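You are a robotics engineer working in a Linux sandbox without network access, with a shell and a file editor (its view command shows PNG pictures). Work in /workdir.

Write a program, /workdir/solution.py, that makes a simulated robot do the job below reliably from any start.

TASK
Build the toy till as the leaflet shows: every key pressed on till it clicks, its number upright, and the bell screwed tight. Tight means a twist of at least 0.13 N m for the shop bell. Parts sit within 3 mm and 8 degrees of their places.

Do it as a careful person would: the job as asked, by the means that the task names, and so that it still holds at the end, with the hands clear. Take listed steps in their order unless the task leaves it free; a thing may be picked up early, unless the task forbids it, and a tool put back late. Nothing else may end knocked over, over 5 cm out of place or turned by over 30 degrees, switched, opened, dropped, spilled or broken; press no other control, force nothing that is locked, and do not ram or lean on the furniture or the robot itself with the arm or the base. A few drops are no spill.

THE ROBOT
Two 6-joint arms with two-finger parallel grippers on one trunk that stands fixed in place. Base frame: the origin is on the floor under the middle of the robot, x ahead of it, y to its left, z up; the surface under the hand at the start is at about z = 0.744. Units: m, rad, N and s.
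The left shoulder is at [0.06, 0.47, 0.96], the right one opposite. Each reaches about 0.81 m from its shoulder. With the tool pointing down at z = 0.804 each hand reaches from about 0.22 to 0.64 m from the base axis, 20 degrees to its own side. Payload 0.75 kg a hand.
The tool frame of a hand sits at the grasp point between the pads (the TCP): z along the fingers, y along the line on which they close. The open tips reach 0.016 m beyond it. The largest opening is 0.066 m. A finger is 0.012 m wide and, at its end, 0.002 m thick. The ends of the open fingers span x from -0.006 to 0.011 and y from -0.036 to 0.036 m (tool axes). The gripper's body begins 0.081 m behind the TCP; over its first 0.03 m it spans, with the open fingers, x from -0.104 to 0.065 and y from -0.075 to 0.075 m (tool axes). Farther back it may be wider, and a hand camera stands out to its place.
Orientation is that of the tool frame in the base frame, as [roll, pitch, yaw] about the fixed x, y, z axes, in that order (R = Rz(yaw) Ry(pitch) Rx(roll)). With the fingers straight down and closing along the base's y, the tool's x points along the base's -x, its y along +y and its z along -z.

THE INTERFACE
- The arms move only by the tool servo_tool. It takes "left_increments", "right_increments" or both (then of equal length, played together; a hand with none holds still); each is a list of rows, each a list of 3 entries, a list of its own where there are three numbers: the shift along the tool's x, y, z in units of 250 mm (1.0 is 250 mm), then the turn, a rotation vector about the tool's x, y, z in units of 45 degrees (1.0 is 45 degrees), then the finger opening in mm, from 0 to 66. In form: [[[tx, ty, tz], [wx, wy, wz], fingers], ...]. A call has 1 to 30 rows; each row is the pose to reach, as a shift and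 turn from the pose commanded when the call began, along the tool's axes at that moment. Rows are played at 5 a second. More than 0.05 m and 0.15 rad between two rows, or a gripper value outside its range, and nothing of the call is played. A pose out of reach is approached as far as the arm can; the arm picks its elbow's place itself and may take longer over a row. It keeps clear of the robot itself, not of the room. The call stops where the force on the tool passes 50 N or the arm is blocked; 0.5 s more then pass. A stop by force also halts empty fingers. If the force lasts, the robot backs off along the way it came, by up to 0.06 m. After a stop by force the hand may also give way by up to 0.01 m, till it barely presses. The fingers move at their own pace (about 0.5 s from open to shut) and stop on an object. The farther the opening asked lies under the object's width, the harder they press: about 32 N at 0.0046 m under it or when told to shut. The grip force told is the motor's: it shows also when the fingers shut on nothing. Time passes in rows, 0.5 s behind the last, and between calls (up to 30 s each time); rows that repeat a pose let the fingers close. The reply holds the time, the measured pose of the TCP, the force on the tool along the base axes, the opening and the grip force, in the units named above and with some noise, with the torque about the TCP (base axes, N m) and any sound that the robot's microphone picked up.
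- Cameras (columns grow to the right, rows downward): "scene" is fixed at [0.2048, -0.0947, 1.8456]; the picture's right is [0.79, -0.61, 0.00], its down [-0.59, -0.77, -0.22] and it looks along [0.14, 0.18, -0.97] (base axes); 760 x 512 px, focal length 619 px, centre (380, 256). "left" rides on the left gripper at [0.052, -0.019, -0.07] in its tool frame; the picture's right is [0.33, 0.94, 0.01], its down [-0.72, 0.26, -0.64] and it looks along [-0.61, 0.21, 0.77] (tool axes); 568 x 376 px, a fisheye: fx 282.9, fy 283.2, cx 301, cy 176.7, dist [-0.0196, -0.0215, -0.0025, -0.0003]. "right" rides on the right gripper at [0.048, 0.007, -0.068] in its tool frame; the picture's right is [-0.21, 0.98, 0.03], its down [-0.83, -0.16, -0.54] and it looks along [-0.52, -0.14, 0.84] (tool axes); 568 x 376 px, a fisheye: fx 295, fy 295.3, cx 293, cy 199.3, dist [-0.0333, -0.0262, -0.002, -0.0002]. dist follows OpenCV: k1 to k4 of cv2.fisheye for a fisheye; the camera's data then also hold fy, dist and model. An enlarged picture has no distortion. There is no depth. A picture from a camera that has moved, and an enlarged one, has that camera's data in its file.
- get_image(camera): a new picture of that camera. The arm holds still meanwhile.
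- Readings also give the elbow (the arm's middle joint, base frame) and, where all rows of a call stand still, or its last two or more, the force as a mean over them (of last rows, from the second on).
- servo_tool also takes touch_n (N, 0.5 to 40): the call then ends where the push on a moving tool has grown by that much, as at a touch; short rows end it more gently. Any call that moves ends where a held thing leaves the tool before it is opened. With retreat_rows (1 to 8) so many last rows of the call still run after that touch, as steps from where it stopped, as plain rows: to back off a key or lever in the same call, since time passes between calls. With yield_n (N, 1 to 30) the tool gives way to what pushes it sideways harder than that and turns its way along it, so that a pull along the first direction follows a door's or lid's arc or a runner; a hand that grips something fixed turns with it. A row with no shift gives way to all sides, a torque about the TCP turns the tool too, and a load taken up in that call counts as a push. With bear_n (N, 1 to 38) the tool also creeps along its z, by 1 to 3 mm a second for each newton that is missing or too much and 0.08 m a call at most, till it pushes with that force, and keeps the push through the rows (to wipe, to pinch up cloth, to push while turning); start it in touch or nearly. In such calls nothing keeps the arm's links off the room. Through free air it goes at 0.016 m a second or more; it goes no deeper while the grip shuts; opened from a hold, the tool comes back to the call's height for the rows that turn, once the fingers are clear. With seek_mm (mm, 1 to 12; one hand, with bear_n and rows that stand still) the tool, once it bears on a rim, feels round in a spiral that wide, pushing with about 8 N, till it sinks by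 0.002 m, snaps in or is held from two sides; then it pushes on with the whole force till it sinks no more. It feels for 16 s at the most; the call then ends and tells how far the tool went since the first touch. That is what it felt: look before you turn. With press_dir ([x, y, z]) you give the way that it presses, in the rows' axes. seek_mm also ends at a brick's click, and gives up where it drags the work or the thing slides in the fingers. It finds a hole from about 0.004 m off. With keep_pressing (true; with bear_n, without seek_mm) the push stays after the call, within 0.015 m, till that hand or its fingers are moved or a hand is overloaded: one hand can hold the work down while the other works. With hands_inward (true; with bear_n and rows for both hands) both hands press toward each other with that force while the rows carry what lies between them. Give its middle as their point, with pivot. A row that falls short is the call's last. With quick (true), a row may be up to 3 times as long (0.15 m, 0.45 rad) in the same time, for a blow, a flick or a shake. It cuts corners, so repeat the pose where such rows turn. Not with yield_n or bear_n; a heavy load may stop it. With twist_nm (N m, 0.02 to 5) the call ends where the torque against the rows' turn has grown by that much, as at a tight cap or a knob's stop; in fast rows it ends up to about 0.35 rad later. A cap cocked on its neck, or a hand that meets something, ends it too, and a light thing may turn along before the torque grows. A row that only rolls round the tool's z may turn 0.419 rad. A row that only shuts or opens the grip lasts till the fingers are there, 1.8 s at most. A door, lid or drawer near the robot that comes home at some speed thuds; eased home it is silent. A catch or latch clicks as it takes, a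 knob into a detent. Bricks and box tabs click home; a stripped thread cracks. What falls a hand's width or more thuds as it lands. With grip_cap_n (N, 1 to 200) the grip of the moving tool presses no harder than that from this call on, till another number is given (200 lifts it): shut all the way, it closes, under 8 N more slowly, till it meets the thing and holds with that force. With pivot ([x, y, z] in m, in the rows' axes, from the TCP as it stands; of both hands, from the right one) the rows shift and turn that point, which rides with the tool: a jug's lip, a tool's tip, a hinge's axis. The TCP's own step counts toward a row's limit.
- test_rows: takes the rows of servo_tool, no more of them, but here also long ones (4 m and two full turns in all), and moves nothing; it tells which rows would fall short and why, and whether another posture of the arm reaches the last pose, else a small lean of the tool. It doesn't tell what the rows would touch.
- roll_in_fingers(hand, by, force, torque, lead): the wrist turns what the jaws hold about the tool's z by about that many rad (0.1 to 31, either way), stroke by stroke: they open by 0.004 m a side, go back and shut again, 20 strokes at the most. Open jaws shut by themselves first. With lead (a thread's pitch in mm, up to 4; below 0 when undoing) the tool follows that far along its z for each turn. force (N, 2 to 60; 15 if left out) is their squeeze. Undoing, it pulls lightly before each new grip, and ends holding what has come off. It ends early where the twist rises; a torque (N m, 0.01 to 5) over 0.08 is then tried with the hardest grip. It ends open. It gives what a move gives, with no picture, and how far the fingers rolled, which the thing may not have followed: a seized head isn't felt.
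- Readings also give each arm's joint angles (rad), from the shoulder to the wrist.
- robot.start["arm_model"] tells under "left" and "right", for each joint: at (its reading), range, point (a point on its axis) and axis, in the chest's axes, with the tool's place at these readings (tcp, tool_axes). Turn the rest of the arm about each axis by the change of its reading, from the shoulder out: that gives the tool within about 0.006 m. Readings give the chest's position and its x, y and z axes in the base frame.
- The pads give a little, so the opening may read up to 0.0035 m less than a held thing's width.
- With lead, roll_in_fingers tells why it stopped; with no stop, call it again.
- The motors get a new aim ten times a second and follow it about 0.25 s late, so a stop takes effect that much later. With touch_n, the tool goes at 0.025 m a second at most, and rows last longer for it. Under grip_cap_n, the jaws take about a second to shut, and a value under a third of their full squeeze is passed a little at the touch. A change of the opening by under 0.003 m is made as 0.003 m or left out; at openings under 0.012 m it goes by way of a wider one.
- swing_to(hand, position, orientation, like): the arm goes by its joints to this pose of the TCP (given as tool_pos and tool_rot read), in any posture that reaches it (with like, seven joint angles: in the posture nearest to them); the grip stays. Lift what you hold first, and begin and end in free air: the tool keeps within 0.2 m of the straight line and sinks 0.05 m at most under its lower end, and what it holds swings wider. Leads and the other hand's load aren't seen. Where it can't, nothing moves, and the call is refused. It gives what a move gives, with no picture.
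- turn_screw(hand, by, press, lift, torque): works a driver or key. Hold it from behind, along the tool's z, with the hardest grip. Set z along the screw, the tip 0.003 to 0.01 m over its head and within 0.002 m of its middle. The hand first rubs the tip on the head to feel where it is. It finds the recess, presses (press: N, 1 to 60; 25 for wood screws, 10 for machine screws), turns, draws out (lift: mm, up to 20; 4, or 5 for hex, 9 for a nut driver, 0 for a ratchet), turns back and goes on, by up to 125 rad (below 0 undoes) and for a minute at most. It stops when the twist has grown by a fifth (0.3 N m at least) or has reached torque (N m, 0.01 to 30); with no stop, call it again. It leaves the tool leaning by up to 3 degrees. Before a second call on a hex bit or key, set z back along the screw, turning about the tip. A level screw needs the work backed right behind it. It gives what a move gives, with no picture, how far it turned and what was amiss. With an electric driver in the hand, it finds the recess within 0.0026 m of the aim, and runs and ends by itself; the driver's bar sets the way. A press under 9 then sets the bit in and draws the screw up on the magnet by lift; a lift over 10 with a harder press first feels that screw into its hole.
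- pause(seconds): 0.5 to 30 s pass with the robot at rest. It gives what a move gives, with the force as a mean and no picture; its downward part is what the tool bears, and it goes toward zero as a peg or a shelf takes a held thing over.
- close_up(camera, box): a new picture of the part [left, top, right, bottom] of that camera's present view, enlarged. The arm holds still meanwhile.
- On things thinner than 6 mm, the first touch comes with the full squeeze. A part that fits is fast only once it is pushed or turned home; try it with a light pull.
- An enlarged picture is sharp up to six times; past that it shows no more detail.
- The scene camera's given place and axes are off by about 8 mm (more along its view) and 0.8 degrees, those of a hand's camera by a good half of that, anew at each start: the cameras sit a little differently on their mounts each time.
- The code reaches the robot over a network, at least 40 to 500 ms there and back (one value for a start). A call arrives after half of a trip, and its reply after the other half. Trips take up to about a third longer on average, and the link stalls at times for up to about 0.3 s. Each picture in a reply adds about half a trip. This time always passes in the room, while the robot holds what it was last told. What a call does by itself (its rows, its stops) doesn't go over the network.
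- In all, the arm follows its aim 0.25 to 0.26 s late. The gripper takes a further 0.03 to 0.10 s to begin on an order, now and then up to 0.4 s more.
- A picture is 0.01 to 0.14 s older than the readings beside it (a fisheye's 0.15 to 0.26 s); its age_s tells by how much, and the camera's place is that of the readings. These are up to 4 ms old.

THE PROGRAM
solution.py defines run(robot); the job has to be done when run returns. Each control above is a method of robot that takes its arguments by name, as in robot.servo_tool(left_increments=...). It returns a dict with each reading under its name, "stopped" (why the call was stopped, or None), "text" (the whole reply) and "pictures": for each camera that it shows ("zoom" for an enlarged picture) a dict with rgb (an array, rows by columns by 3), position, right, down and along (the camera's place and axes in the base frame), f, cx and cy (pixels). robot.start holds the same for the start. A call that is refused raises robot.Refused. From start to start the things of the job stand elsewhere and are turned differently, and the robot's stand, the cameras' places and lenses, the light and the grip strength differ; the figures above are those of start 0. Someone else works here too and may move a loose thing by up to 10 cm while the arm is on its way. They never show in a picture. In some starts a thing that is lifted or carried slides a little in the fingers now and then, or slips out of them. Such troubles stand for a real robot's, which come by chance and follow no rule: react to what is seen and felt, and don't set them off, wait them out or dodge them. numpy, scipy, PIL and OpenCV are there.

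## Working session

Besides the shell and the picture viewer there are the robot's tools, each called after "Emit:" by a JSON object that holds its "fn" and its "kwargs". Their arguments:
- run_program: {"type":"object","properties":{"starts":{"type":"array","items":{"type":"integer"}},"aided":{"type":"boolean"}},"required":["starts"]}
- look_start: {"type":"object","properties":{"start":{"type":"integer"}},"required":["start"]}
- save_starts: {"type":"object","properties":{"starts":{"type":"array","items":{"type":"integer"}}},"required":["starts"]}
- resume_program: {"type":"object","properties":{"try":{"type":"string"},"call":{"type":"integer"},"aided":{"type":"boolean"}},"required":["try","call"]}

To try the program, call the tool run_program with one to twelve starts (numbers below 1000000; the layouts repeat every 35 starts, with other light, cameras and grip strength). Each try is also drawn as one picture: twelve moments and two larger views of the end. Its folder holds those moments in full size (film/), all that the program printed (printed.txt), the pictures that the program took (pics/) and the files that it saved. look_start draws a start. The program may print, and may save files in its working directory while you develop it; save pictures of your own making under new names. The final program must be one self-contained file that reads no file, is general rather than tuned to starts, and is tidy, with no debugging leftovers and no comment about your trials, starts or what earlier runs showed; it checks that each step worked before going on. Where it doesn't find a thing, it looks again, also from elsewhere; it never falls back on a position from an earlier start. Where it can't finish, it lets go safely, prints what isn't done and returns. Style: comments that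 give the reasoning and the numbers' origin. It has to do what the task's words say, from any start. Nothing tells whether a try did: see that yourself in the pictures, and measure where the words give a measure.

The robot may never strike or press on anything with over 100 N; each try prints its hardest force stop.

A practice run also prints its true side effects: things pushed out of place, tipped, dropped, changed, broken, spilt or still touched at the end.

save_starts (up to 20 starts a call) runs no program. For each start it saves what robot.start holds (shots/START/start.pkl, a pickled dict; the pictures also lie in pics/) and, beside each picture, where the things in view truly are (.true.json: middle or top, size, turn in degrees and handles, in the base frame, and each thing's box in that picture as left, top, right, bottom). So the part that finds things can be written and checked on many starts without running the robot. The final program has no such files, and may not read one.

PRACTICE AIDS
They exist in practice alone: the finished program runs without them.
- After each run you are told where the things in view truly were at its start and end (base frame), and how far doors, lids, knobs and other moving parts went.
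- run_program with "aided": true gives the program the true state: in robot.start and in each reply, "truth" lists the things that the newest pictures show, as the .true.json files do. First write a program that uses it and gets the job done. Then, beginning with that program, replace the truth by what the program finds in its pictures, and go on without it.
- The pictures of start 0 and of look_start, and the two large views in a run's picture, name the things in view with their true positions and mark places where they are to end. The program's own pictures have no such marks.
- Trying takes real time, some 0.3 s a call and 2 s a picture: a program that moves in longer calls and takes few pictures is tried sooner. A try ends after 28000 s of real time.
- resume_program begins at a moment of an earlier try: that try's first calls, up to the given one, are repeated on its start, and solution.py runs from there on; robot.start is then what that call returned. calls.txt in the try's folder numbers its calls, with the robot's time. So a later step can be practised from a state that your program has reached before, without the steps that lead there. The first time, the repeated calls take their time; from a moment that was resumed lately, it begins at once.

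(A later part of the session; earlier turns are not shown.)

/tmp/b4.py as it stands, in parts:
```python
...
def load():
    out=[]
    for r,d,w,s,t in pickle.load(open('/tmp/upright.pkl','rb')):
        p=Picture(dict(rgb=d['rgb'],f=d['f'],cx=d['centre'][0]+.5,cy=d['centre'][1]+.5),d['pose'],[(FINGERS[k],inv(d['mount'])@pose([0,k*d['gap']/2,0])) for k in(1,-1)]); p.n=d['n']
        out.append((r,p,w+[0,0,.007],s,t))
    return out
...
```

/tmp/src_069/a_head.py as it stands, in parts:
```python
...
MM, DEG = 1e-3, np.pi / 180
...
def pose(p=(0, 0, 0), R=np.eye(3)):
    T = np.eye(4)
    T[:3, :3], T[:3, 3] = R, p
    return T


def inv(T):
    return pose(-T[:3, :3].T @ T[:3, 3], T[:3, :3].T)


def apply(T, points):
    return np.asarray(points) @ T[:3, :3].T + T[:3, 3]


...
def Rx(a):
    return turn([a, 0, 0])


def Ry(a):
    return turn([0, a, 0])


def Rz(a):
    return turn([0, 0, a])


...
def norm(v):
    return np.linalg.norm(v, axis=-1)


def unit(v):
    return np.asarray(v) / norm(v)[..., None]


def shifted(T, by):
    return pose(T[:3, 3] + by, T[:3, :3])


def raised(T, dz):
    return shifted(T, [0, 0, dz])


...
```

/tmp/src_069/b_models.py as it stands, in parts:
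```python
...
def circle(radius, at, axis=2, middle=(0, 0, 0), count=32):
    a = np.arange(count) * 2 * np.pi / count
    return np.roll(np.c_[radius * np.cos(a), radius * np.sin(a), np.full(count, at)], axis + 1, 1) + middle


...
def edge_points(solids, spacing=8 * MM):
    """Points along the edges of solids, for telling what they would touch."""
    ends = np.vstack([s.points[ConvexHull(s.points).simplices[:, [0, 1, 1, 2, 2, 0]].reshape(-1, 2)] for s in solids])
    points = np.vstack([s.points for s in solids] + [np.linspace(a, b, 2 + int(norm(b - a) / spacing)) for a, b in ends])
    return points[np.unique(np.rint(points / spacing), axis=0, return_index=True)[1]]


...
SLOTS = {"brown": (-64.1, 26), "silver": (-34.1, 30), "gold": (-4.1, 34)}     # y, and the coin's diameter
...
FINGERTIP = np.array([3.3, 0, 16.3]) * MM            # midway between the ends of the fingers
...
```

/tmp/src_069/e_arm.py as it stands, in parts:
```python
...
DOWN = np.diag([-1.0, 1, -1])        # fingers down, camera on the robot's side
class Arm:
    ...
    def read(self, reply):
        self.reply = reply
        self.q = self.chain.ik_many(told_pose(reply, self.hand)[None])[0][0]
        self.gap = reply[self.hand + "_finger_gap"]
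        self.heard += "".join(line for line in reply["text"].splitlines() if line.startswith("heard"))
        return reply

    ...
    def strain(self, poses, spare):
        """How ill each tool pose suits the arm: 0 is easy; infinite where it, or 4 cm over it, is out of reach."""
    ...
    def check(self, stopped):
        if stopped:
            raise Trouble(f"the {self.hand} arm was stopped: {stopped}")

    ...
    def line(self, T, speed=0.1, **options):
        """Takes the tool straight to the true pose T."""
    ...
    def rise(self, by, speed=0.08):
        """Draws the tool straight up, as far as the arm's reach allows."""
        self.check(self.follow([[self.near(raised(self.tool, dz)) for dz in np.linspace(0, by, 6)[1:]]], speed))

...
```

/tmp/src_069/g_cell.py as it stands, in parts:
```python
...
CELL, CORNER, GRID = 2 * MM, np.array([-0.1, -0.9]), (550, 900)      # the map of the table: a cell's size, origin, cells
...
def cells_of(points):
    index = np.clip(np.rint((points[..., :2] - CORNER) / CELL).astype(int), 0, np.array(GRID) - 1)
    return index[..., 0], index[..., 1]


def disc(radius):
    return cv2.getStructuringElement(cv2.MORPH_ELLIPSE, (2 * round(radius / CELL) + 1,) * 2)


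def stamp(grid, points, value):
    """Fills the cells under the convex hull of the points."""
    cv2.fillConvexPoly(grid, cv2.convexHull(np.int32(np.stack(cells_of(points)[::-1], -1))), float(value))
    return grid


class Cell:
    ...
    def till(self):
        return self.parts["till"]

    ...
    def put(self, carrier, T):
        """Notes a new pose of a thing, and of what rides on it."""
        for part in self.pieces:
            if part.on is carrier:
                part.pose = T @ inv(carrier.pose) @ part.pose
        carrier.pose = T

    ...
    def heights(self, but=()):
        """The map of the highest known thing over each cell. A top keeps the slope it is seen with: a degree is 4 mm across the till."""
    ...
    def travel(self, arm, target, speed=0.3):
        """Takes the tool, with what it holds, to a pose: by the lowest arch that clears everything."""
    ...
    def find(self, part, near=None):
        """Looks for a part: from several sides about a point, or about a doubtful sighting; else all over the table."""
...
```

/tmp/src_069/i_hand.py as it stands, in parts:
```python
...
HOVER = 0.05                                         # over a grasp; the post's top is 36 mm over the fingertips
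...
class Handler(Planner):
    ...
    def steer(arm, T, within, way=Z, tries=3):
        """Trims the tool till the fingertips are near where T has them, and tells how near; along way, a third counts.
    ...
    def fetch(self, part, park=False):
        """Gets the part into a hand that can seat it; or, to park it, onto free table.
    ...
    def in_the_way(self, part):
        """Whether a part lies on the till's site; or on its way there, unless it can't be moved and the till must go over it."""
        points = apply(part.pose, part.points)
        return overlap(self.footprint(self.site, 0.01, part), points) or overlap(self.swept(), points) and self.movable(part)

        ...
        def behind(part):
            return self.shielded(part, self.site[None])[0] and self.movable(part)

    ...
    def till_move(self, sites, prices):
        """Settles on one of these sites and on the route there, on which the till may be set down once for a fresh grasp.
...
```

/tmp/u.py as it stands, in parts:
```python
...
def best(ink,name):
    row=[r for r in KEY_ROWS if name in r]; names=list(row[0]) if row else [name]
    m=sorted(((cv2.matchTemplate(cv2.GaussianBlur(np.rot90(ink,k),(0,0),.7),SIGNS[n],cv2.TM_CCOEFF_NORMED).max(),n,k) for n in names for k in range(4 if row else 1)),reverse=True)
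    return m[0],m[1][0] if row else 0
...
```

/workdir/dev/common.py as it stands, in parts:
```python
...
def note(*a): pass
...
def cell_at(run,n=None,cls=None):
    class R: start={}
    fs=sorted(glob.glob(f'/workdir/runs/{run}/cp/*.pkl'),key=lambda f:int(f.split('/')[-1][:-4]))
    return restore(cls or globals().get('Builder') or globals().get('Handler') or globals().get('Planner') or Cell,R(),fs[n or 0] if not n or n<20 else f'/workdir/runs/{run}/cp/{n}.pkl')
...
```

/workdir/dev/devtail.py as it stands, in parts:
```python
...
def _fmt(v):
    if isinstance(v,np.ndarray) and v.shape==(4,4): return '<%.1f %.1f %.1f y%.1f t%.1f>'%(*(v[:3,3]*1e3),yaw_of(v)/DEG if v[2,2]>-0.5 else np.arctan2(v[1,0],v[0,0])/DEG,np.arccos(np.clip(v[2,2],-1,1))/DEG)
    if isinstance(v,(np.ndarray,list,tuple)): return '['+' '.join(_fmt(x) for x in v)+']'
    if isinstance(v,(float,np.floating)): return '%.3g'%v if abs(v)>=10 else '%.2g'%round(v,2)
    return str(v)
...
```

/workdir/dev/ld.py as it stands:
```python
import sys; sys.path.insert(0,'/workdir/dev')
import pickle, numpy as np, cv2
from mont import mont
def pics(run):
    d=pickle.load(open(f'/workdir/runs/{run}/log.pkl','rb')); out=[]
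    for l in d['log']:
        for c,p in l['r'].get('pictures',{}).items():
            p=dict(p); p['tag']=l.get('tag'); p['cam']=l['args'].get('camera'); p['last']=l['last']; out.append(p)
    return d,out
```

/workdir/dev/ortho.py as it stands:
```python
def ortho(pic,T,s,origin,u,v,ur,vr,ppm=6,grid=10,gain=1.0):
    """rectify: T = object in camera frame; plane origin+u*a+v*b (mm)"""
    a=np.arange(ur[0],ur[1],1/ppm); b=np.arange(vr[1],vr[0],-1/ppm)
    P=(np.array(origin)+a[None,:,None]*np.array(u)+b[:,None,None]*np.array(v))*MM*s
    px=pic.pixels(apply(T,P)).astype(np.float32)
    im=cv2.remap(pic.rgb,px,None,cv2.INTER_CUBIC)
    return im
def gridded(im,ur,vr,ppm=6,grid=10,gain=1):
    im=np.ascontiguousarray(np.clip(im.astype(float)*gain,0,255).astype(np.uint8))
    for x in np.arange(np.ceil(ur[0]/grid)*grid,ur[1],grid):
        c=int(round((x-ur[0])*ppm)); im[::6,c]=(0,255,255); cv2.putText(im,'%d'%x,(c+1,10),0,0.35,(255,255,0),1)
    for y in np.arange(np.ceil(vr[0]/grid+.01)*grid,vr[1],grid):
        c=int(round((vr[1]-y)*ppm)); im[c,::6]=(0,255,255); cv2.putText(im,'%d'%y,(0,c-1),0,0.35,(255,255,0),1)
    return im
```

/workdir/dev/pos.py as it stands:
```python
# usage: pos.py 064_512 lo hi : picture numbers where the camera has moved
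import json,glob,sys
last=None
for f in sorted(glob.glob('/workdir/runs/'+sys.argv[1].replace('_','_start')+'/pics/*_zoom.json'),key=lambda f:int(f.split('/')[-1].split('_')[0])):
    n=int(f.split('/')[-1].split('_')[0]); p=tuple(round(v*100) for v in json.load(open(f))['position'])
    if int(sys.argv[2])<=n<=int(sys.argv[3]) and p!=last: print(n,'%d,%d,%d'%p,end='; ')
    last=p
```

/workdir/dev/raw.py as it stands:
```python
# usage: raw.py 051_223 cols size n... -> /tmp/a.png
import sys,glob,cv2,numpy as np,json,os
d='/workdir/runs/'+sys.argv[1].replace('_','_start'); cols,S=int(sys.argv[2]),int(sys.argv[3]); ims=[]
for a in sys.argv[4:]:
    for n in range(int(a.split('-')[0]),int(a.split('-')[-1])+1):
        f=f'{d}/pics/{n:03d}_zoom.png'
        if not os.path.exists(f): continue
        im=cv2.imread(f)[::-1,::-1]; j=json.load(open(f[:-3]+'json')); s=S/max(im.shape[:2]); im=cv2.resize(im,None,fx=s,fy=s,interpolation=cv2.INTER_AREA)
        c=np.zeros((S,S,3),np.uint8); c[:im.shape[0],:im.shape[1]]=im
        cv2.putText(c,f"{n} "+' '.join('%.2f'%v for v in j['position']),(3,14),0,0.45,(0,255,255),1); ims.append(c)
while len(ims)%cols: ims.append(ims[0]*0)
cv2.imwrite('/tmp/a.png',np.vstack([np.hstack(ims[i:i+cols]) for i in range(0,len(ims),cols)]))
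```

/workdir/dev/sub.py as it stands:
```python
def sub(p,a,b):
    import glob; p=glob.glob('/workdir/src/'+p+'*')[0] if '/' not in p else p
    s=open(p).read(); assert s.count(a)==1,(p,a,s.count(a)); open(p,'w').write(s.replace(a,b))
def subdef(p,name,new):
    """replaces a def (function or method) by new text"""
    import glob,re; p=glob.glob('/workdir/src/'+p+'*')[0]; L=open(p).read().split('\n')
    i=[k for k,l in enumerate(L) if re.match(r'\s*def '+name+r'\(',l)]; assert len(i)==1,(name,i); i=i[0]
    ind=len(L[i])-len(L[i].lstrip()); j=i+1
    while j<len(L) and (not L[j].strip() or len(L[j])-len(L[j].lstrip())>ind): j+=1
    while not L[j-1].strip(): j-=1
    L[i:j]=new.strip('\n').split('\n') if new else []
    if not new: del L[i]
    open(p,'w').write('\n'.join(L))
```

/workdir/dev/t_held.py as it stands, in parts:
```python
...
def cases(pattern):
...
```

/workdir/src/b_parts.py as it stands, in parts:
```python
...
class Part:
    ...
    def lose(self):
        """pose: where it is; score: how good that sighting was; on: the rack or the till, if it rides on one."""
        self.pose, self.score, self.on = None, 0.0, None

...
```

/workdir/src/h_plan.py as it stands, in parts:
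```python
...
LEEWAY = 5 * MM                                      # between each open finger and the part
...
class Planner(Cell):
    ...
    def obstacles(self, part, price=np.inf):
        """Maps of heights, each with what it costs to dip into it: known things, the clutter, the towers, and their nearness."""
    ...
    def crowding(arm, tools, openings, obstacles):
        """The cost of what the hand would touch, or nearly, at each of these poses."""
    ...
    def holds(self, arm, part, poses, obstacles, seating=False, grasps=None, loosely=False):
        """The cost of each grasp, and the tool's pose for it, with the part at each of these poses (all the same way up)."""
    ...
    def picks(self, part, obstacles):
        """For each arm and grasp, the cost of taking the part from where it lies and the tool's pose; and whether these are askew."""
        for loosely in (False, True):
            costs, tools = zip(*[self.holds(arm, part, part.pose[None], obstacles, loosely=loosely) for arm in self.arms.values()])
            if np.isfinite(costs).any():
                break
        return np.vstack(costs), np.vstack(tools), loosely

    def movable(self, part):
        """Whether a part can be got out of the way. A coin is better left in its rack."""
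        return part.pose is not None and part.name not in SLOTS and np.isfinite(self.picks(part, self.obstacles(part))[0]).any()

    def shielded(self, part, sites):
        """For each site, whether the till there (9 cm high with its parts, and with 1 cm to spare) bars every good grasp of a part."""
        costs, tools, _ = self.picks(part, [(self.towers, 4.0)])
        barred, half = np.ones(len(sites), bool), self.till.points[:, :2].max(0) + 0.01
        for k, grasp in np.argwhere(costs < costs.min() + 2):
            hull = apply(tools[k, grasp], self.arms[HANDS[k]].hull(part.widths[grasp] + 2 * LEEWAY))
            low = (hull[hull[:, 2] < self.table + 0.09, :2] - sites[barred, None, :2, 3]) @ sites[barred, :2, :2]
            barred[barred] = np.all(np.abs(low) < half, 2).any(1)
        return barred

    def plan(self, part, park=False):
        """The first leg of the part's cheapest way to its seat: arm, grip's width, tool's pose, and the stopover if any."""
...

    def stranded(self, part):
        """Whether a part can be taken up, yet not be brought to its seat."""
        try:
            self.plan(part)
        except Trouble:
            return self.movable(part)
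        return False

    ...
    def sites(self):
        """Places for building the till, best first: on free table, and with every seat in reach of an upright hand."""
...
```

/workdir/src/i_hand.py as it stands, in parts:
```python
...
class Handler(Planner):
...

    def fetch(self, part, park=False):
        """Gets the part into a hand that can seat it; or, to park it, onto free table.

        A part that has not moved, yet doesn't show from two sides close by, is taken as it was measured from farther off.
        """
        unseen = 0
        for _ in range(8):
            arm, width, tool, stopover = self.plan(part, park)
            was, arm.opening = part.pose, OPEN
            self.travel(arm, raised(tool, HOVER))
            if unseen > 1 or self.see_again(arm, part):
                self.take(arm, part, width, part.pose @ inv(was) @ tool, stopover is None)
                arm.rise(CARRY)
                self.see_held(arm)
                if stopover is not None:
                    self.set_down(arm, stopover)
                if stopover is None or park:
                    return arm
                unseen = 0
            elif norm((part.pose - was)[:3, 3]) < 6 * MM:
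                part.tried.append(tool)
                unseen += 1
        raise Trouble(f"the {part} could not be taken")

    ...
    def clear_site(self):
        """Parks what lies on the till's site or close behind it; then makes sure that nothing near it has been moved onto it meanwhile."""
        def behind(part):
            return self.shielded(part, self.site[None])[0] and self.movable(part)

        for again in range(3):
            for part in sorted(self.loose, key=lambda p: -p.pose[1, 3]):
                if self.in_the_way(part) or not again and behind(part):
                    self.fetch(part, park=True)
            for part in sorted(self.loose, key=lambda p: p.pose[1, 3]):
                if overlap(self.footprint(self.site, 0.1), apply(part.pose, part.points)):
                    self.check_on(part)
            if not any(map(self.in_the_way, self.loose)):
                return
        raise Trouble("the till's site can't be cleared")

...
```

```bash
cd /workdir && cat dev/t_plan2.py; python3 dev/pos.py 077_558 190 420; sed -n 1,135p src/g_cell.py
```

```text
src=open('/workdir/dev/t_tow.py').read(); exec(src[:src.index('for L,r in sorted')])
for L,r in sorted(runs)[int(sys.argv[1])::2]:
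    c=cell_at(r); t0=time.time()
    S,C=c.sites(); note=lambda *a: a[0]=='till_move' and globals().update(TM=a) or a[0]=='plan' and globals().update(PL=a); arm,k,leg=c.till_move(S,C); P=c.loose
    msg=['%.0f/%.0f'%(C[0],TM[1]),len(leg),_fmt(c.site)[1:-6],'%.0fs'%(time.time()-t0),'park']
    for p in sorted(P,key=lambda p:-p.pose[1,3]):
        w=c.in_the_way(p); b=c.shielded(p,c.site[None])[0]
        if w or b and c.movable(p):
            try: at=p.pose[:2,3]; p.pose=c.plan(p,True)[3]; msg.append(p.name+('' if w else '*%s(%.1f)'%(_fmt(at),PL[3])))
            except Trouble as e: msg.append('!'+p.name)
    msg+=['| still']+[p.name for p in P if c.shielded(p,c.site[None])[0]]+['|']
    c.put(c.till,c.site); c.route=[c.site]
    for p in P:
        try:
            worst=0
            for i in range(5):
                a,w,tool,stop=c.plan(p); worst=max(worst,PL[3])
                if stop is None: break
                p.pose=stop
            if i or worst>3: msg.append(f'{p.name}{"+"*i}'+'(%.0f)'%worst*int(worst>3))
        except Trouble as e: msg.append('!'+p.name)
        p.pose=c.till.pose@p.place; p.on=c.till
    print(L,*msg,flush=True)
192 26,27,103; 195 24,8,103; 198 33,26,87; 205 33,25,87; 207 38,48,87; 217 27,18,87; 227 38,15,110; 229 25,11,98; 231 21,18,98; 233 20,19,108; 245 8,14,93; 257 31,29,93; 270 32,13,99; 272 23,6,99; 274 33,17,87; 283 44,52,87; 293 23,13,87; 300 34,33,87; 310 21,7,88; 315 21,7,87; 317 37,41,87; 326 19,9,99; 328 32,30,99; 330 40,32,99; 332 46,36,97; 334 35,36,99; 337 46,15,89; 352 29,2,89; 355 46,33,88; 363 28,24,84; 366 28,23,84; 371 29,22,84; 375 29,21,84; 378 30,19,84; 381 30,18,84; 387 30,17,89; 391 28,25,87; 398 30,18,89; 402 38,-26,88; 411 32,0,92; 413 32,0,90; 419 32,0,94; 

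# ---------------------------------------------------------------- the work cell

def lookout(arm, target, distance, lean, spin, side=0.0):
    """The tool's pose that shows a point just beside the fingertips, from so far away.

    lean tips the fingers away from the shoulder, side tips them sideways, spin turns the wrist.
    """
    away = target - arm.chain.shoulder
    R = Rz(np.arctan2(away[1], away[0])) @ Ry(-lean) @ Rx(side) @ Rz(spin) @ DOWN
    camera = arm.chain.mount[:3, 3]
    return pose(target - R @ (camera + distance * unit([-0.25, -2 * camera[1], 1])), R)


CELL, CORNER, GRID = 2 * MM, np.array([-0.1, -0.9]), (550, 900)      # the map of the table: a cell's size, origin, cells
LOOKOUTS = [(x, y) for k, y in enumerate((0.53, 0.32, 0.11)) for x in (0.29, 0.47, 0.65)[::(-1) ** k]]
ROBOT = [block(None, 560, 1300, 0, 832, 0, -100)] + [block(None, 190, 190, 0, 1030, 60, 50, y) for y in (-470, 470)]


def cells_of(points):
    index = np.clip(np.rint((points[..., :2] - CORNER) / CELL).astype(int), 0, np.array(GRID) - 1)
    return index[..., 0], index[..., 1]


def disc(radius):
    return cv2.getStructuringElement(cv2.MORPH_ELLIPSE, (2 * round(radius / CELL) + 1,) * 2)


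def stamp(grid, points, value):
    """Fills the cells under the convex hull of the points."""
    cv2.fillConvexPoly(grid, cv2.convexHull(np.int32(np.stack(cells_of(points)[::-1], -1))), float(value))
    return grid


class Cell:
    """What is known of the table, the till and the parts, and the means to look at them."""

    def __init__(self, robot):
        self.robot = robot
        self.arms = {hand: Arm(robot, hand) for hand in HANDS}
        self.arms["left"].other, self.arms["right"].other = self.arms["right"], self.arms["left"]
        self.table, self.scale = 0.744, 1.0          # the task's rough height, until measured
        self.parts, self.busy = {}, None
        self.floor = self.clutter = None             # maps: where there is table; how high other things stand
        self.towers = None                           # the same for the carton and the leaflet alone, with a margin
        self.spins = np.array([40, -30, 5]) * DEG    # the wrist's angles for searching; the fingers hide other ground at each

    @property
    def till(self):
        return self.parts["till"]

    @property
    def pieces(self):
        return list(self.parts.values())[2:]

    @property
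    def loose(self):
        """The pieces that have been found and are not yet on the till."""
        return [part for part in self.pieces if part.pose is not None and part.on is not self.till]

    @property
    def seated(self):
        return [part for part in self.pieces if part.on is self.till]

    def put(self, carrier, T):
        """Notes a new pose of a thing, and of what rides on it."""
        for part in self.pieces:
            if part.on is carrier:
                part.pose = T @ inv(carrier.pose) @ part.pose
        carrier.pose = T

    def astray(self, part):
        """Whether a part lies loose on the till, where it may lean on a stem."""
        return part.on is None and apply(part.pose, part.points)[:, 2].min() > self.table + 0.03

    def bodies(self, but=(), seen_from=np.eye(4)):
        return [(p.solids, inv(seen_from) @ p.pose) for p in self.parts.values() if p.pose is not None and p not in but]

    def hiding(self, pic, but):
        return pic.fingers + self.bodies(but, pic.pose)

    def heights(self, but=()):
        """The map of the highest known thing over each cell. A top keeps the slope it is seen with: a degree is 4 mm across the till."""
        grid = np.full(GRID, self.table, np.float32)
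        for solids, T in self.bodies(but) + [(ROBOT, np.eye(4))]:
            up = T[:3, 2] if T[2, 2] > 0.99 else Z
            for points in (apply(T, solid.points) for solid in solids):
                j, i = cv2.findNonZero(stamp(np.zeros(GRID, np.uint8), points, 1)).reshape(-1, 2).T
                grid[i, j] = np.maximum(grid[i, j], (np.max(points @ up) - (CORNER + np.c_[i, j] * CELL) @ up[:2]) / up[2])
        return grid

    def travel(self, arm, target, speed=0.3):
        """Takes the tool, with what it holds, to a pose: by the lowest arch that clears everything."""
        if self.busy not in (None, arm.hand):
            other = self.arms[self.busy]
            self.travel(other, other.chain.fk(REST))
        self.busy = arm.hand
        if not arm.aim_known:
            arm.swing(arm.near(raised(arm.tool, 0.01)))
        points = np.vstack([arm.hull(arm.gap)] + ([apply(arm.held, edge_points(arm.part.solids[:1]))] if arm.part else []))
        heights = cv2.dilate(np.max([self.heights([arm.part]), self.clutter, self.towers], 0), disc(8 * MM))
        ends, best = (arm.tool, target), (np.inf, None)
        for rise in np.arange(0, 0.27, 0.03):
            top = min(T[2, 3] for T in ends) + rise
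            stops = [arm.angles] + [arm.near(raised(T, max(0, top - T[2, 3]))) for T in ends] + [arm.near(target)]
            path = np.vstack([np.linspace(a, b, 2 + int(np.abs(a - b).max() / 0.04)) for a, b in zip(stops, stops[1:])])
            clouds = np.array([apply(arm.chain.fk(q), points) for q in path])
            dips = np.maximum(heights[cells_of(clouds)] + 15 * MM - clouds[..., 2], 0).sum(1)
            # Near its two ends the tool may be as close to things as it is at these.
            near_end = np.min([norm(clouds[..., :2] - clouds[k, :, :2]).max(1) for k in (0, -1)], 0) < 6 * MM
            best = min(best, (np.max(dips * ~near_end) + 0.01 * rise, stops), key=lambda b: b[0])
            if best[0] <= 0.01 * rise:
                break
        arm.check(arm.follow([[stop] for stop in best[1][1:]], speed))

    def view_from(self, arm, point, distance, spin=0.0, side=0.0, lean=-10 * DEG):
        """Takes an empty hand to where it sees the point, leaning no more than its reach needs."""
        views = np.array([lookout(arm, point, distance, lean + more * DEG, spin, side) for more in range(0, 70, 4)])
        clouds = np.array([apply(T, arm.hull(OPEN)) for T in views])
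        heights = cv2.dilate(np.max([self.heights(), self.clutter, self.towers], 0), disc(0.015))
        ok = arm.chain.ik_many(views, 0.01)[1] & np.all(clouds[..., 2] > heights[cells_of(clouds)] + 0.02, 1)
        if ok.any():
            arm.opening = OPEN
            self.travel(arm, views[ok][0])
        return ok.any()

    def nearest_arm(self, point):
        return min(self.arms.values(), key=lambda arm: norm(point - arm.chain.shoulder) - 0.1 * (arm.hand == self.busy))

    def built(self, pic):
        """The solids of the till and of the parts on it, in the till's frame.

        The drawer's front, and any side seen so aslant that it mirrors the table, would give false edges; they are masked.
        """
```

```bash
cd /workdir && cat > /tmp/k1.py <<'E'
src=open('/workdir/dev/t_tow.py').read(); exec(src[:src.index('for L,r in sorted')])
r=dict(runs)[33]; c=cell_at(r); print(r,c.scale,c.table)
for p in c.parts.values():
    if p.name not in('till','1'): p.lose()
k=c.parts['1']; k.pose=pose([.203,.076,c.table],Rz(-3*DEG))@k.rests[0][0]
site=pose([.361,.035,c.table],Rz(-166*DEG))
print('movable',c.movable(k),'shielded',c.shielded(k,site[None]))
costs,tools,l=c.picks(k,c.obstacles(k)); print(l,costs.min(1),np.isfinite(costs).sum(1))
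for a,g in np.argwhere(np.isfinite(costs)): print(a,round(costs[a,g],1),tools[a,g][:3,2].round(2)*100,tools[a,g][:3,0].round(2)*100)
c.till.pose=site
costs,tools,l=c.picks(k,c.obstacles(k)); print(l,costs.min(1),np.isfinite(costs).sum(1))
E
OMP_NUM_THREADS=1 python3 /tmp/k1.py; python3 dev/raw.py 077_558 5 320 217 229 231 233 245 272 293 310 315 326
```

```text
047_start138 0.9411099637913246 0.7371925971140985
movable True shielded [False]
False [0.5 1.3] [8 2]
0 0.5 [-50.   3. -87.] [-86.   5.  50.]
0 1.2 [-61.   3. -79.] [-79.   4.  61.]
0 1.5 [-71.   4. -71.] [-71.   4.  71.]
0 0.8 [-26.   1. -97.] [ 96.  -5. -26.]
0 0.6 [-38.   2. -92.] [ 92.  -5. -38.]
0 0.8 [-50.   3. -87.] [ 86.  -5. -50.]
0 1.1 [-61.   3. -79.] [ 79.  -4. -61.]
0 1.5 [-71.   4. -71.] [ 71.  -4. -71.]
1 1.3 [-26.   1. -97.] [ 96.  -5. -26.]
1 1.5 [-38.   2. -92.] [ 92.  -5. -38.]
True [1.8 inf] [1 0]
```

View /tmp/a.png

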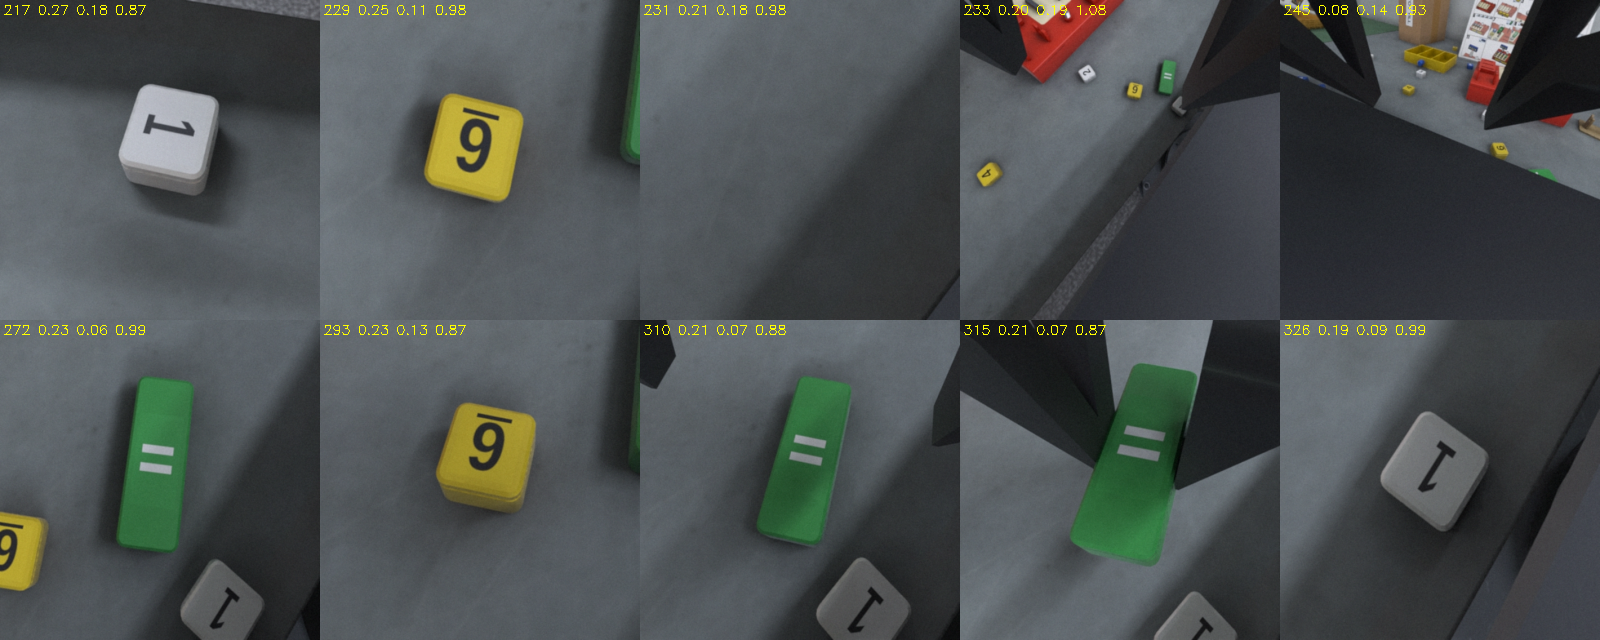

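```bash
cd /workdir && cat > /tmp/e.py <<'E'
exec(open('/workdir/dev/sub.py').read())
sub('h_plan','''        costs, tools, _ = self.picks(part, [(self.towers, 4.0)])
''','''        costs, tools, _ = self.picks(part, [(self.towers, 4.0), (cv2.dilate(self.heights(self.parts.values()), disc(4 * MM)), 4.0)])
''')
sub('i_hand','''        def behind(part):
            return self.shielded(part, self.site[None])[0] and self.movable(part)

        for again in range(3):
            for part in sorted(self.loose, key=lambda p: -p.pose[1, 3]):
                if self.in_the_way(part) or not again and behind(part):
                    self.fetch(part, park=True)
''','''        def to_park(part):
            return self.in_the_way(part) or part not in parked and self.shielded(part, self.site[None])[0] and self.movable(part)

        parked = []
        for _ in range(3):
            for part in filter(to_park, sorted(self.loose, key=lambda p: -p.pose[1, 3])):
                self.fetch(part, park=True)
                parked.append(part)
''')
sub('i_hand','''            if not any(map(self.in_the_way, self.loose)):''','''            if not any(map(to_park, self.loose)):''')
E
python3 /tmp/e.py; OMP_NUM_THREADS=1 python3 /tmp/k1.py | head -2
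cat > /tmp/k2.py <<'E'
src=open('/workdir/dev/t_tow.py').read(); exec(src[:src.index('for L,r in sorted')])
rng=np.random.default_rng(int(sys.argv[1])); cases=[]
for L,r in sorted(runs)[int(sys.argv[1])::2]:
    c=cell_at(r); t0=time.time()
    c.till_move(*c.sites()); P=c.loose; msg=[]
    for p in sorted(P,key=lambda p:-p.pose[1,3]):
        if c.in_the_way(p) or c.shielded(p,c.site[None])[0] and c.movable(p):
            try: p.pose=c.plan(p,True)[3]
            except Trouble as e: msg.append('!'+p.name)
    c.put(c.till,c.site); c.route=[c.site]; n=0
    for p in P:
        home=p.pose; seat=c.till.pose@p.place
        for k in range(6 if p.name!='drawer' else 0):
            # 0-2: moved up to 10 cm; 3-5: dropped on the way
            if k<3:
                if p.name in SLOTS: continue
                a=rng.uniform(0,6.28); T=shifted(home,rng.uniform(.05,.1)*np.array([np.cos(a),np.sin(a),0]))
            else:
                xy=home[:2,3]+rng.uniform(0,1)*(seat-home)[:2,3]+rng.normal(0,.05,2)
                rest=p.rests[-1 if p.name in (*SLOTS,'post') else rng.integers(len(p.rests))][0]
                T=pose([*xy,c.table],Rz(rng.uniform(0,6.28)))@rest@p.lookalikes[rng.integers(len(p.lookalikes))]
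            cells=cells_of(apply(T,edge_points(p.solids,4*MM)))
            if (np.maximum(c.heights([p]),c.clutter)[cells]>c.table+MM).any() or not c.floor[cells_of(T[:3,3])]: continue
            p.pose,on,p.on=T,p.on,None; n+=1
            if not np.isfinite(c.picks(p,c.obstacles(p))[0]).any():
                msg.append(f'{p.name}{"md"[k//3]}{_fmt(T[:2,3])}')
                cases.append((r,c.site,p.name,{q.name:(q.pose,q.on and q.on.name) for q in c.parts.values()}))
            p.pose,p.on=home,on
        p.pose=seat; p.on=c.till
    print(L,n,*msg,flush=True)
pickle.dump(cases,open(f'/tmp/cases{sys.argv[1]}.pkl','wb'))
E
export OMP_NUM_THREADS=1; (timeout 560 python3 /tmp/k2.py 0 > /tmp/u.txt 2>&1 & timeout 560 python3 /tmp/k2.py 1 2>&1; wait); cat /tmp/u.txt
```

```text
047_start138 0.9411099637913246 0.7371925971140985
movable True shielded [ True]
1 71
3 71 postd[0.43 -0.08]
5 71 rollm[0.79 -0.29]
7 73 8d[0.33 0.1] 5d[0.5 0.07]
9 61
11 73
13 65 rolld[0.34 -0.11]
15 67 2d[0.48 0.09] displaym[0.81 -0.4]
17 70 silverd[0.27 -0.1]
19 63 displayd[0.78 -0.19]
21 65
23 68 9d[0.3 0.09]
25 73
27 73 belld[0.23 -0.09] rolld[0.34 -0.27]
29 70 bellm[0.87 -0.45] bellm[0.81 -0.52] 6d[0.4 0.06] 1d[0.4 0.05] brownd[0.39 -0.34] postd[0.5 -0.15]
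31 74 2d[0.4 0.11]
33 76
0 67
2 76 totald[0.52 0.02]
4 75 7m[0.72 0.08] 7d[0.52 0.05]
6 70 totald[0.43 0.12]
8 65
10 72
12 53 7d[0.58 -0.01]
14 68 rolld[0.44 -0.37]
16 69
18 61 1d[0.51 -0.02]
20 65
22 67
24 73 belld[0.4 -0.1]
26 65 brownd[0.39 -0.23] rolld[0.45 -0.09]
28 71 postm[0.67 0.03] postm[0.69 0.05]
30 70 8m[0.77 0.21] silverd[0.24 0.07]
32 70 rollm[0.66 -0.11]
34 74 brownd[0.26 -0.04] goldd[0.25 -0.04]
```

```bash
cd /workdir && sed -n 89,214p src/e_arm.py; sed -n '/def push_home/,/def stroke/p' src/j_build.py; grep -n -A4 "class Trouble" src/a_head.py; grep -n -A8 "^def overlap" src/*.py
```

```text
    def rows(self, aims):
        back = inv(self.chain.fk(self.aim))
        steps = [back @ self.chain.fk(aim) for aim in aims]
        return [[list(D[:3, 3] / 0.25), list(turn_of(D) / (45 * DEG)), float(self.opening / MM)] for D in steps]

    def play(self, aims, **options):
        """Sends joint aims as rows, in calls that turn less than half a turn. Tells why it stopped, if it did."""
        pairs, aims = zip([self.aim, *aims], aims), []
        for a, b in pairs:                           # a row may go 0.05 m and 0.15 rad, a quick one three times as far
            step = step_to(self.chain.fk(a), self.chain.fk(b)) / (3 if options.get("quick") else 1)
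            aims += list(np.linspace(a, b, 2 + int(max(norm(step[:3]) / 0.045, norm(step[3:]) / 0.14)))[1:])
        while aims:
            turned = np.cumsum(np.abs(np.diff([self.aim] + aims[:30], axis=0)).sum(1))
            count = max(1, np.searchsorted(turned, 3.0))
            part, aims = aims[:count], aims[count:]
            reply = self.read(self.robot.servo_tool(**{self.hand + "_increments": self.rows(part)}, **options))
            self.aim = np.array(part[-1])
            self.aim_known &= "out of reach" not in reply["text"]
            if reply["stopped"]:
                self.lose_aim()
                return reply["stopped"]
        return None

    def lose_aim(self):
        """After a stop the robot has changed both arms' aims by itself; the next swing sets one anew."""
        for arm in (self, self.other):
            arm.aim, arm.aim_known = arm.q + arm.lead(arm.q, 0), False

    def check(self, stopped):
        if stopped:
            raise Trouble(f"the {self.hand} arm was stopped: {stopped}")

    def swing(self, angles):
        q = angles - self.chain.offsets
        aim = q + self.lead(q, np.clip((q - self.q) / 0.005, -1, 1))
        T = self.chain.fk(aim)
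        try:
            reply = self.read(self.robot.swing_to(
                hand=self.hand, position=list(T[:3, 3]), like=list(np.insert(aim * self.chain.sign, 2, 0)),
                orientation=list(Rotation.from_matrix(T[:3, :3]).as_euler("xyz"))))
        except self.robot.Refused:
            self.check(self.follow([[angles]], 0.1))
            return
        self.aim, self.aim_known = aim, True
        if reply["stopped"]:
            self.lose_aim()

    def paced(self, qs, speed):
        """Motor angles, row by row, along a path: at up to speed m/s, easing in and out, and resting at its end."""
        tools = [self.chain.fk(q) for q in qs]
        steps = np.array([step_to(A, B) for A, B in zip(tools, tools[1:])])
        turned = np.maximum(norm(steps[:, 3:]), np.abs(np.diff(qs, axis=0)).max(1))
        way = np.r_[0, np.cumsum(np.maximum(norm(steps[:, :3]), 0.18 * turned) + 1e-9)]
        count = int(np.ceil(way[-1] / (0.2 * speed))) + 2
        pace = np.minimum(1, np.minimum(np.arange(1, count + 1) / 2, (np.arange(count, 0, -1) - 0.5) / 3))
        marks = way[-1] * np.r_[np.cumsum(pace) / pace.sum(), 1]
        return np.array([np.interp(marks, way, column) for column in qs.T]).T

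    def follow(self, legs, speed=0.3, learn=True, push=None, **options):
        """Goes along legs, each a list of true joint angles, leading sag and friction.

        With push, a force in N, the fingertips then press with that force for a moment and ease off again.
        """
        aims, first, last, direction = [], self.q, self.q, np.zeros(6)
        for leg in legs:
            first, qs = last, np.vstack([last, leg - self.chain.offsets])
            if leg is legs[-1] or np.ptp(qs, axis=0).max() > 0.005:
                for q in self.paced(qs, speed):
                    direction, last = np.clip(direction + (q - last) / 0.002, -1, 1), q
                    aims.append(q + self.lead(q, direction))
        if push is not None:
            aims += [aims[-1] + self.beyond(push) * share for share in (0.35, 0.7, 1, 1, 0.4, 0, 0)]
        stopped = self.play(aims, quick=speed > 0.1, **options)
        if learn and push is None and not stopped and self.aim_known and not self.load:
            self.learn(direction * (np.abs(last - first) > 0.015))
        return stopped

    def line(self, T, speed=0.1, **options):
        """Takes the tool straight to the true pose T."""
        step = step_to(self.tool, T)
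        shares = np.linspace(0, 1, 2 + int(norm(step[:3]) / 0.01))[1:]
        angles, ok = self.chain.ik_many(np.array([nudge(self.tool, step * s) for s in shares]), -4 * MM)
        if not ok.all():
            raise Trouble(f"the {self.hand} hand can't reach that far")
        return self.follow([angles], speed, **options)

    def rise(self, by, speed=0.08):
        """Draws the tool straight up, as far as the arm's reach allows."""
        self.check(self.follow([[self.near(raised(self.tool, dz)) for dz in np.linspace(0, by, 6)[1:]]], speed))

    def trim(self, T):
        """One small move of those joints that are off the true pose T; the others rest in the middle of their friction."""
        miss = self.chain.ik_many(T[None])[0][0] - self.angles
        if np.abs(miss).max() > 0.5:
            raise Trouble(f"the {self.hand} hand is far from where it should be")
        effect = np.abs(miss) * np.maximum(norm(self.chain.jacobian(self.q)[:3].T), 0.05)
        direction = np.sign(miss) * (effect > 0.4 * MM)
        aim = self.q + miss * np.abs(direction) + self.lead(self.q, direction)
        self.check(self.play([self.aim + (aim - self.aim) * s for s in (0.65, 1, 1)]))
        self.learn(direction)

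    def grip(self, opening, rows=1, **options):
        self.opening = float(np.clip(opening, 0, OPEN))
        return self.play([self.aim] * rows, **options)

    def fingers(self):
        """The fingers as bodies in the camera's frame."""
        return [(FINGERS[side], inv(self.chain.mount) @ pose([0, side * self.gap / 2, 0])) for side in (1, -1)]

    def look(self, points):
        """An enlarged picture that holds these points of the room, as far as the camera sees them."""
        lens, size = self.chain.lens, np.array(self.chain.frame_size)
        seen = apply(inv(self.tool @ self.chain.mount), points)
        angle = np.minimum(np.arctan2(norm(seen[:, :2]), seen[:, 2]), 52 * DEG)
        bent = angle * (1 + angle[:, None] ** [2, 4, 6, 8] @ lens["dist"])
        px = unit(seen[:, :2] + 1e-9) * bent[:, None] * lens["f"] + [lens["cx"], lens["cy"]]
        low, high = np.clip(px.min(0), 0, size - 60), np.clip(px.max(0), 60, size)
        box = [int(v) for v in (*low, *np.maximum(high, low + 60))]
        data = self.robot.close_up(camera=self.hand, box=box)["pictures"]["zoom"]
        self.q = self.chain.ik_many((told_camera(data) @ inv(self.chain.told_mount))[None])[0][0]
        return Picture(data, self.tool @ self.chain.mount, self.fingers())

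    def look_at(self, point, radius):
        camera = self.tool @ self.chain.mount
        across = np.linalg.svd([point - camera[:3, 3]])[2][1:]
        return self.look(point + circle(radius, 0, count=12)[:, :2] @ across)
    def push_home(self, part, force):
        """Pushes with shut fingertips: on the drawer's knob till the till itself gives way by some mm; else on the part's top."""
        drawer = part.name == "drawer"
        point = (0, -82, 12) if drawer else (0, 0, part.points[:, 2].max() / MM / self.scale)
        arm, tool = self.poke(part, point, [part.pose, self.till.pose @ part.place])
        before = 0.012 * self.way_out(part)
        arm.opening, arm.heard = OPEN, ""
        self.travel(arm, shifted(part.pose @ tool, before + 0.04 * Z))
        self.see_till(arm)
        arm.grip(0)
        arm.check(arm.line(shifted(part.pose @ tool, before), 0.06))
        home = self.till.pose @ part.place @ tool
        if drawer:
            arm.check(arm.line(shifted(home, -0.4 * before), 0.03, learn=False))
        else:
            arm.check(arm.line(home, 0.02, push=-force * Z))
        arm.check(arm.line(shifted(arm.tool, before), 0.05))
        part.clicked |= "snap" in arm.heard
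        arm.rise(HOVER)
        arm.grip(OPEN)

    @staticmethod
    def bear(arm, force):
        """Presses down with about this force from where the tool is; with 0, rests there. The wrist keeps its twist."""
        beyond = arm.beyond(-force * Z)
        aim = arm.q + arm.lead(arm.q, np.clip(beyond / 0.002, -1, 1)) + beyond
        arm.check(arm.play([np.r_[aim[:5], arm.aim[5]]] * 2))

    @staticmethod
    def twist(arm, by, step, **options):
        """Rolls the wrist clockwise, so much a row. Tells why it was stopped, if it was, and the twist then read."""
        stopped = arm.play([arm.aim + np.eye(6)[5] * angle for angle in np.r_[np.arange(step, by, step), by, by]], **options)
        return stopped, arm.reply[arm.hand + "_wrist_torque"][2]

    def stroke(self, arm, idle):
27:class Trouble(Exception):
28-    """A step did not work; the text says what was seen."""
29-
30-
31-# ---------------------------------------------------------------- geometry
src/a_head.py:96:def overlap(a, b):
src/a_head.py-97-    """Do two sets of points cover any of the same ground?"""
src/a_head.py-98-    return cv2.intersectConvexConvex(*(cv2.convexHull(np.float32(p[:, :2] / MM)) for p in (a, b)))[0] > 0
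src/a_head.py-99-
src/a_head.py-100-
src/a_head.py-101-def nudge(T, step):
src/a_head.py-102-    """T moved by a shift and a turn (six numbers) in its own axes."""
src/a_head.py-103-    return T @ pose(step[:3], turn(step[3:]))
src/a_head.py-104-
```

```bash
cd /workdir && cat > /tmp/e.py <<'E'
exec(open('/workdir/dev/sub.py').read())
sub('h_plan','''    def stranded(self, part):''','''    def shoves(self, part):
        """The pushes with shut fingers that bring a hemmed-in part to where it can be taken: cost, arm, tool's first pose, its shift."""
        obstacles, edges = self.obstacles(part), apply(part.pose, edge_points(part.solids, 4 * MM))
        level, middle = edges[:, 2].min(), apply(part.pose, part.middle)
        barred = (np.abs(np.maximum(self.heights([part]), self.clutter) - level) > 4 * MM) | ~self.floor
        itself = [(stamp(np.zeros(GRID, np.float32), edges, edges[:, 2].max()), np.inf)]
        leans = np.array(list(itertools.product((0, -15, 15, -30, 30), repeat=2))) * DEG
        for way, arm in itertools.product(circle(1, 0, count=24), self.arms.values()):
            tip = np.r_[(middle - way * (np.max((middle - edges) @ way) + 2 * LEEWAY))[:2], level + 3 * MM]
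            turned = [Rz(np.arctan2(way[1], way[0]) + side * 90 * DEG) @ Rx(a) @ Ry(b) @ DOWN for side in (1, -1) for a, b in leans]
            tools, shut = np.array([pose(tip - R @ FINGERTIP, R) for R in turned]), np.zeros(len(turned))
            cost = arm.strain(tools, MM) + self.crowding(arm, tools, shut, obstacles + itself)
            for shift in np.arange(0.01, 0.125, 0.01)[:, None] * way:
                moved = pose(shift + 2 * LEEWAY * way) @ tools
                if np.isinf(cost.min()) or barred[cells_of(edges + shift)].any():
                    break
                cost = np.maximum(cost, arm.strain(moved, MM) + self.crowding(arm, moved, shut, obstacles))
                pick = min(self.holds(a, part, shifted(part.pose, shift)[None], obstacles)[0].min() for a in self.arms.values())
                # A part slips off the fingertips in a long push, and is hardly freed by a very short one: 4 cm is best.
                total = cost + np.tile(norm(leans), 2) + pick + 20 * abs(norm(shift) - 0.04)
                yield total.min(), arm, tools[total.argmin()], shift + 2 * LEEWAY * way

    def stranded(self, part):''')
sub('i_hand','''    def fetch(self, part, park=False):''','''    def shove(self, part):
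        """Pushes a small loose part into the open, if there is a way, and finds where it has got to."""
        options = self.shoves(part) if part.on is None and part.name != "drawer" else ()
        cost, arm, tool, shift = min(options, key=lambda option: option[0], default=[np.inf] * 4)
        if np.isinf(cost):
            return False
        note("shove", part.name, cost, arm.hand, tool, shift * 1e3)
        arm.opening = 0.0
        self.travel(arm, raised(tool, HOVER))
        arm.check(arm.line(tool, 0.05))
        self.steer(arm, tool, 1.5 * MM, unit(shift))
        arm.check(arm.line(shifted(tool, shift), 0.03, learn=False))
        arm.rise(HOVER)
        self.find(part, part.pose[:3, 3] + shift)
        return True

    def fetch(self, part, park=False):''')
sub('i_hand','''            arm, width, tool, stopover = self.plan(part, park)
''','''            try:
                arm, width, tool, stopover = self.plan(part, park)
            except Trouble:
                if self.shove(part):
                    continue
                raise
''')
E
python3 /tmp/e.py; cat > /tmp/k3.py <<'E'
exec(open('/workdir/dev/common.py').read())
for r,site,name,st in pickle.load(open(f'/tmp/cases{sys.argv[1]}.pkl','rb')):
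    c=cell_at(r); c.site,c.route=site,[site]
    for n,(T,on) in st.items(): c.parts[n].pose,c.parts[n].on=T,c.parts.get(on)
    p=c.parts[name]; t=time.time()
    o=min(c.shoves(p),key=lambda o:o[0],default=[np.inf])
    print(r,name,_fmt(p.pose),_fmt((inv(site)@p.pose)[:2,3]*1e3),'%.1f'%o[0],*([o[1].hand,_fmt(o[2]),_fmt(o[3]*1e3)] if np.isfinite(o[0]) else []),'%.0fs'%(time.time()-t),flush=True)
E
export OMP_NUM_THREADS=1; (timeout 560 python3 /tmp/k3.py 0 > /tmp/u.txt 2>&1 & timeout 560 python3 /tmp/k3.py 1 2>&1; wait); cat /tmp/u.txt
```

```text
047_start143 post <425.7 -82.2 753.6 y-80.8 t90.0> [-17.7 111] 2.4 right <468.2 -63.8 760.5 y-60.0 t150.0> [-86.6 -50 0] 0s
048_start4100 roll <787.6 -292.9 761.7 y157.2 t0.0> [-293 403] inf 0s
047_start147 8 <326.6 100.3 746.8 y-1.5 t90.0> [25.6 -111] inf 0s
047_start147 5 <504.6 70.7 746.8 y7.5 t90.0> [-139 -36] inf 0s
052_start223 roll <335.0 -106.1 749.7 y12.8 t0.0> [76.1 110] 1.5 right <378.0 -95.7 751.8 y-79.0 t158.9> [-67.6 -18.1 0] 0s
045_start120 2 <481.8 92.8 744.2 y-21.8 t90.0> [-117 -39.5] inf 0s
045_start120 display <814.3 -396.0 753.1 y-40.5 t0.0> [-161 550] inf 0s
045_start122 silver <268.8 -99.4 756.1 y-120.1 t0.0> [128 47.9] inf 0s
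046_start159 display <778.1 -192.0 756.4 y1.9 t0.0> [-231 355] inf 0s
046_start128 9 <303.8 92.0 752.6 y-99.7 t180.0> [30.5 -103] 2.7 left <325.0 110.3 763.3 y128.5 t146.8> [-26 -15 0] 0s
047_start167 bell <229.9 -87.5 736.3 y131.7 t0.0> [130 47.5] inf 0s
047_start167 roll <337.0 -267.3 744.9 y-89.1 t0.0> [23 227] 1.9 right <338.0 -304.6 749.1 y-0.0 t165.0> [0 80 0] 0s
040_start134 bell <867.3 -445.2 741.1 y3.6 t0.0> [-352 493] inf 0s
040_start134 bell <811.1 -521.8 741.1 y3.6 t0.0> [-278 552] inf 0s
040_start134 6 <396.1 59.4 744.7 y-149.4 t90.0> [-27.2 -116] 0.7 left <421.8 63.9 749.0 y-105.0 t150.0> [-48.3 12.9 0] 0s
040_start134 1 <400.1 49.3 744.7 y-2.0 t90.0> [-28.4 -106] inf 0s
040_start134 brown <386.5 -338.3 747.5 y111.3 t0.0> [85.1 265] 1.6 right <375.4 -316.7 751.4 y-135.0 t165.0> [21.2 -21.2 0] 0s
040_start134 post <496.6 -149.1 745.4 y99.9 t90.0> [-70.3 111] 2.6 right <448.4 -163.1 752.6 y-71.0 t158.9> [96.6 25.9 0] 0s
048_start8186 2 <398.3 109.4 749.3 y-21.5 t90.0> [-26.6 -106] inf 0s
048_start2067 total <519.3 20.2 750.5 y-133.0 t90.0> [-140 16.6] inf 0s
048_start3084 7 <719.0 83.1 745.2 y8.1 t0.0> [-330 2.3] inf 0s
048_start3084 7 <518.0 48.1 748.1 y-8.0 t90.0> [-126 -15.9] inf 0s
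040_start111 total <427.0 119.1 772.1 y68.9 t90.0> [-76.2 -103] 2.1 left <452.6 124.4 760.0 y98.5 t146.8> [-50 0 0] 0s
046_start117 7 <578.0 -9.3 754.6 y108.9 t90.0> [-142 69.7] inf 0s
045_start119 roll <441.5 -373.3 756.5 y-118.3 t0.0> [32.1 357] 1.0 right <424.7 -407.4 758.8 y-15.0 t165.0> [15.5 58 0] 0s
046_start123 1 <506.3 -20.1 746.7 y-43.2 t180.0> [-127 13.5] inf 0s
046_start129 bell <401.3 -103.1 750.7 y105.3 t90.0> [25.4 99.9] 7.0 right <377.3 -112.3 749.4 y98.5 t146.8> [110 0 0] 0s
048_start6151 brown <395.0 -231.2 744.3 y-147.3 t0.0> [64.7 222] inf 0s
048_start6151 roll <454.2 -89.5 747.0 y17.5 t0.0> [-29.2 100] 3.5 right <413.1 -94.8 749.8 y-81.5 t146.8> [120 0 0] 0s
047_start168 post <672.1 34.6 762.5 y43.6 t0.0> [-267 56.3] inf 0s
047_start168 post <686.5 55.0 762.5 y43.6 t0.0> [-286 40.4] inf 0s
048_start7170 8 <766.3 209.5 755.6 y142.0 t0.0> [-406 -209] inf 0s
048_start7170 silver <236.9 65.6 762.7 y120.0 t0.0> [123 -65.6] inf 0s
040_start102 roll <656.6 -112.8 749.2 y117.2 t0.0> [-297 173] inf 0s
047_start139 brown <259.2 -43.5 749.9 y87.9 t0.0> [114 35.2] inf 0s
047_start139 gold <253.5 -37.8 753.6 y91.6 t0.0> [118 28.3] inf 0s
```

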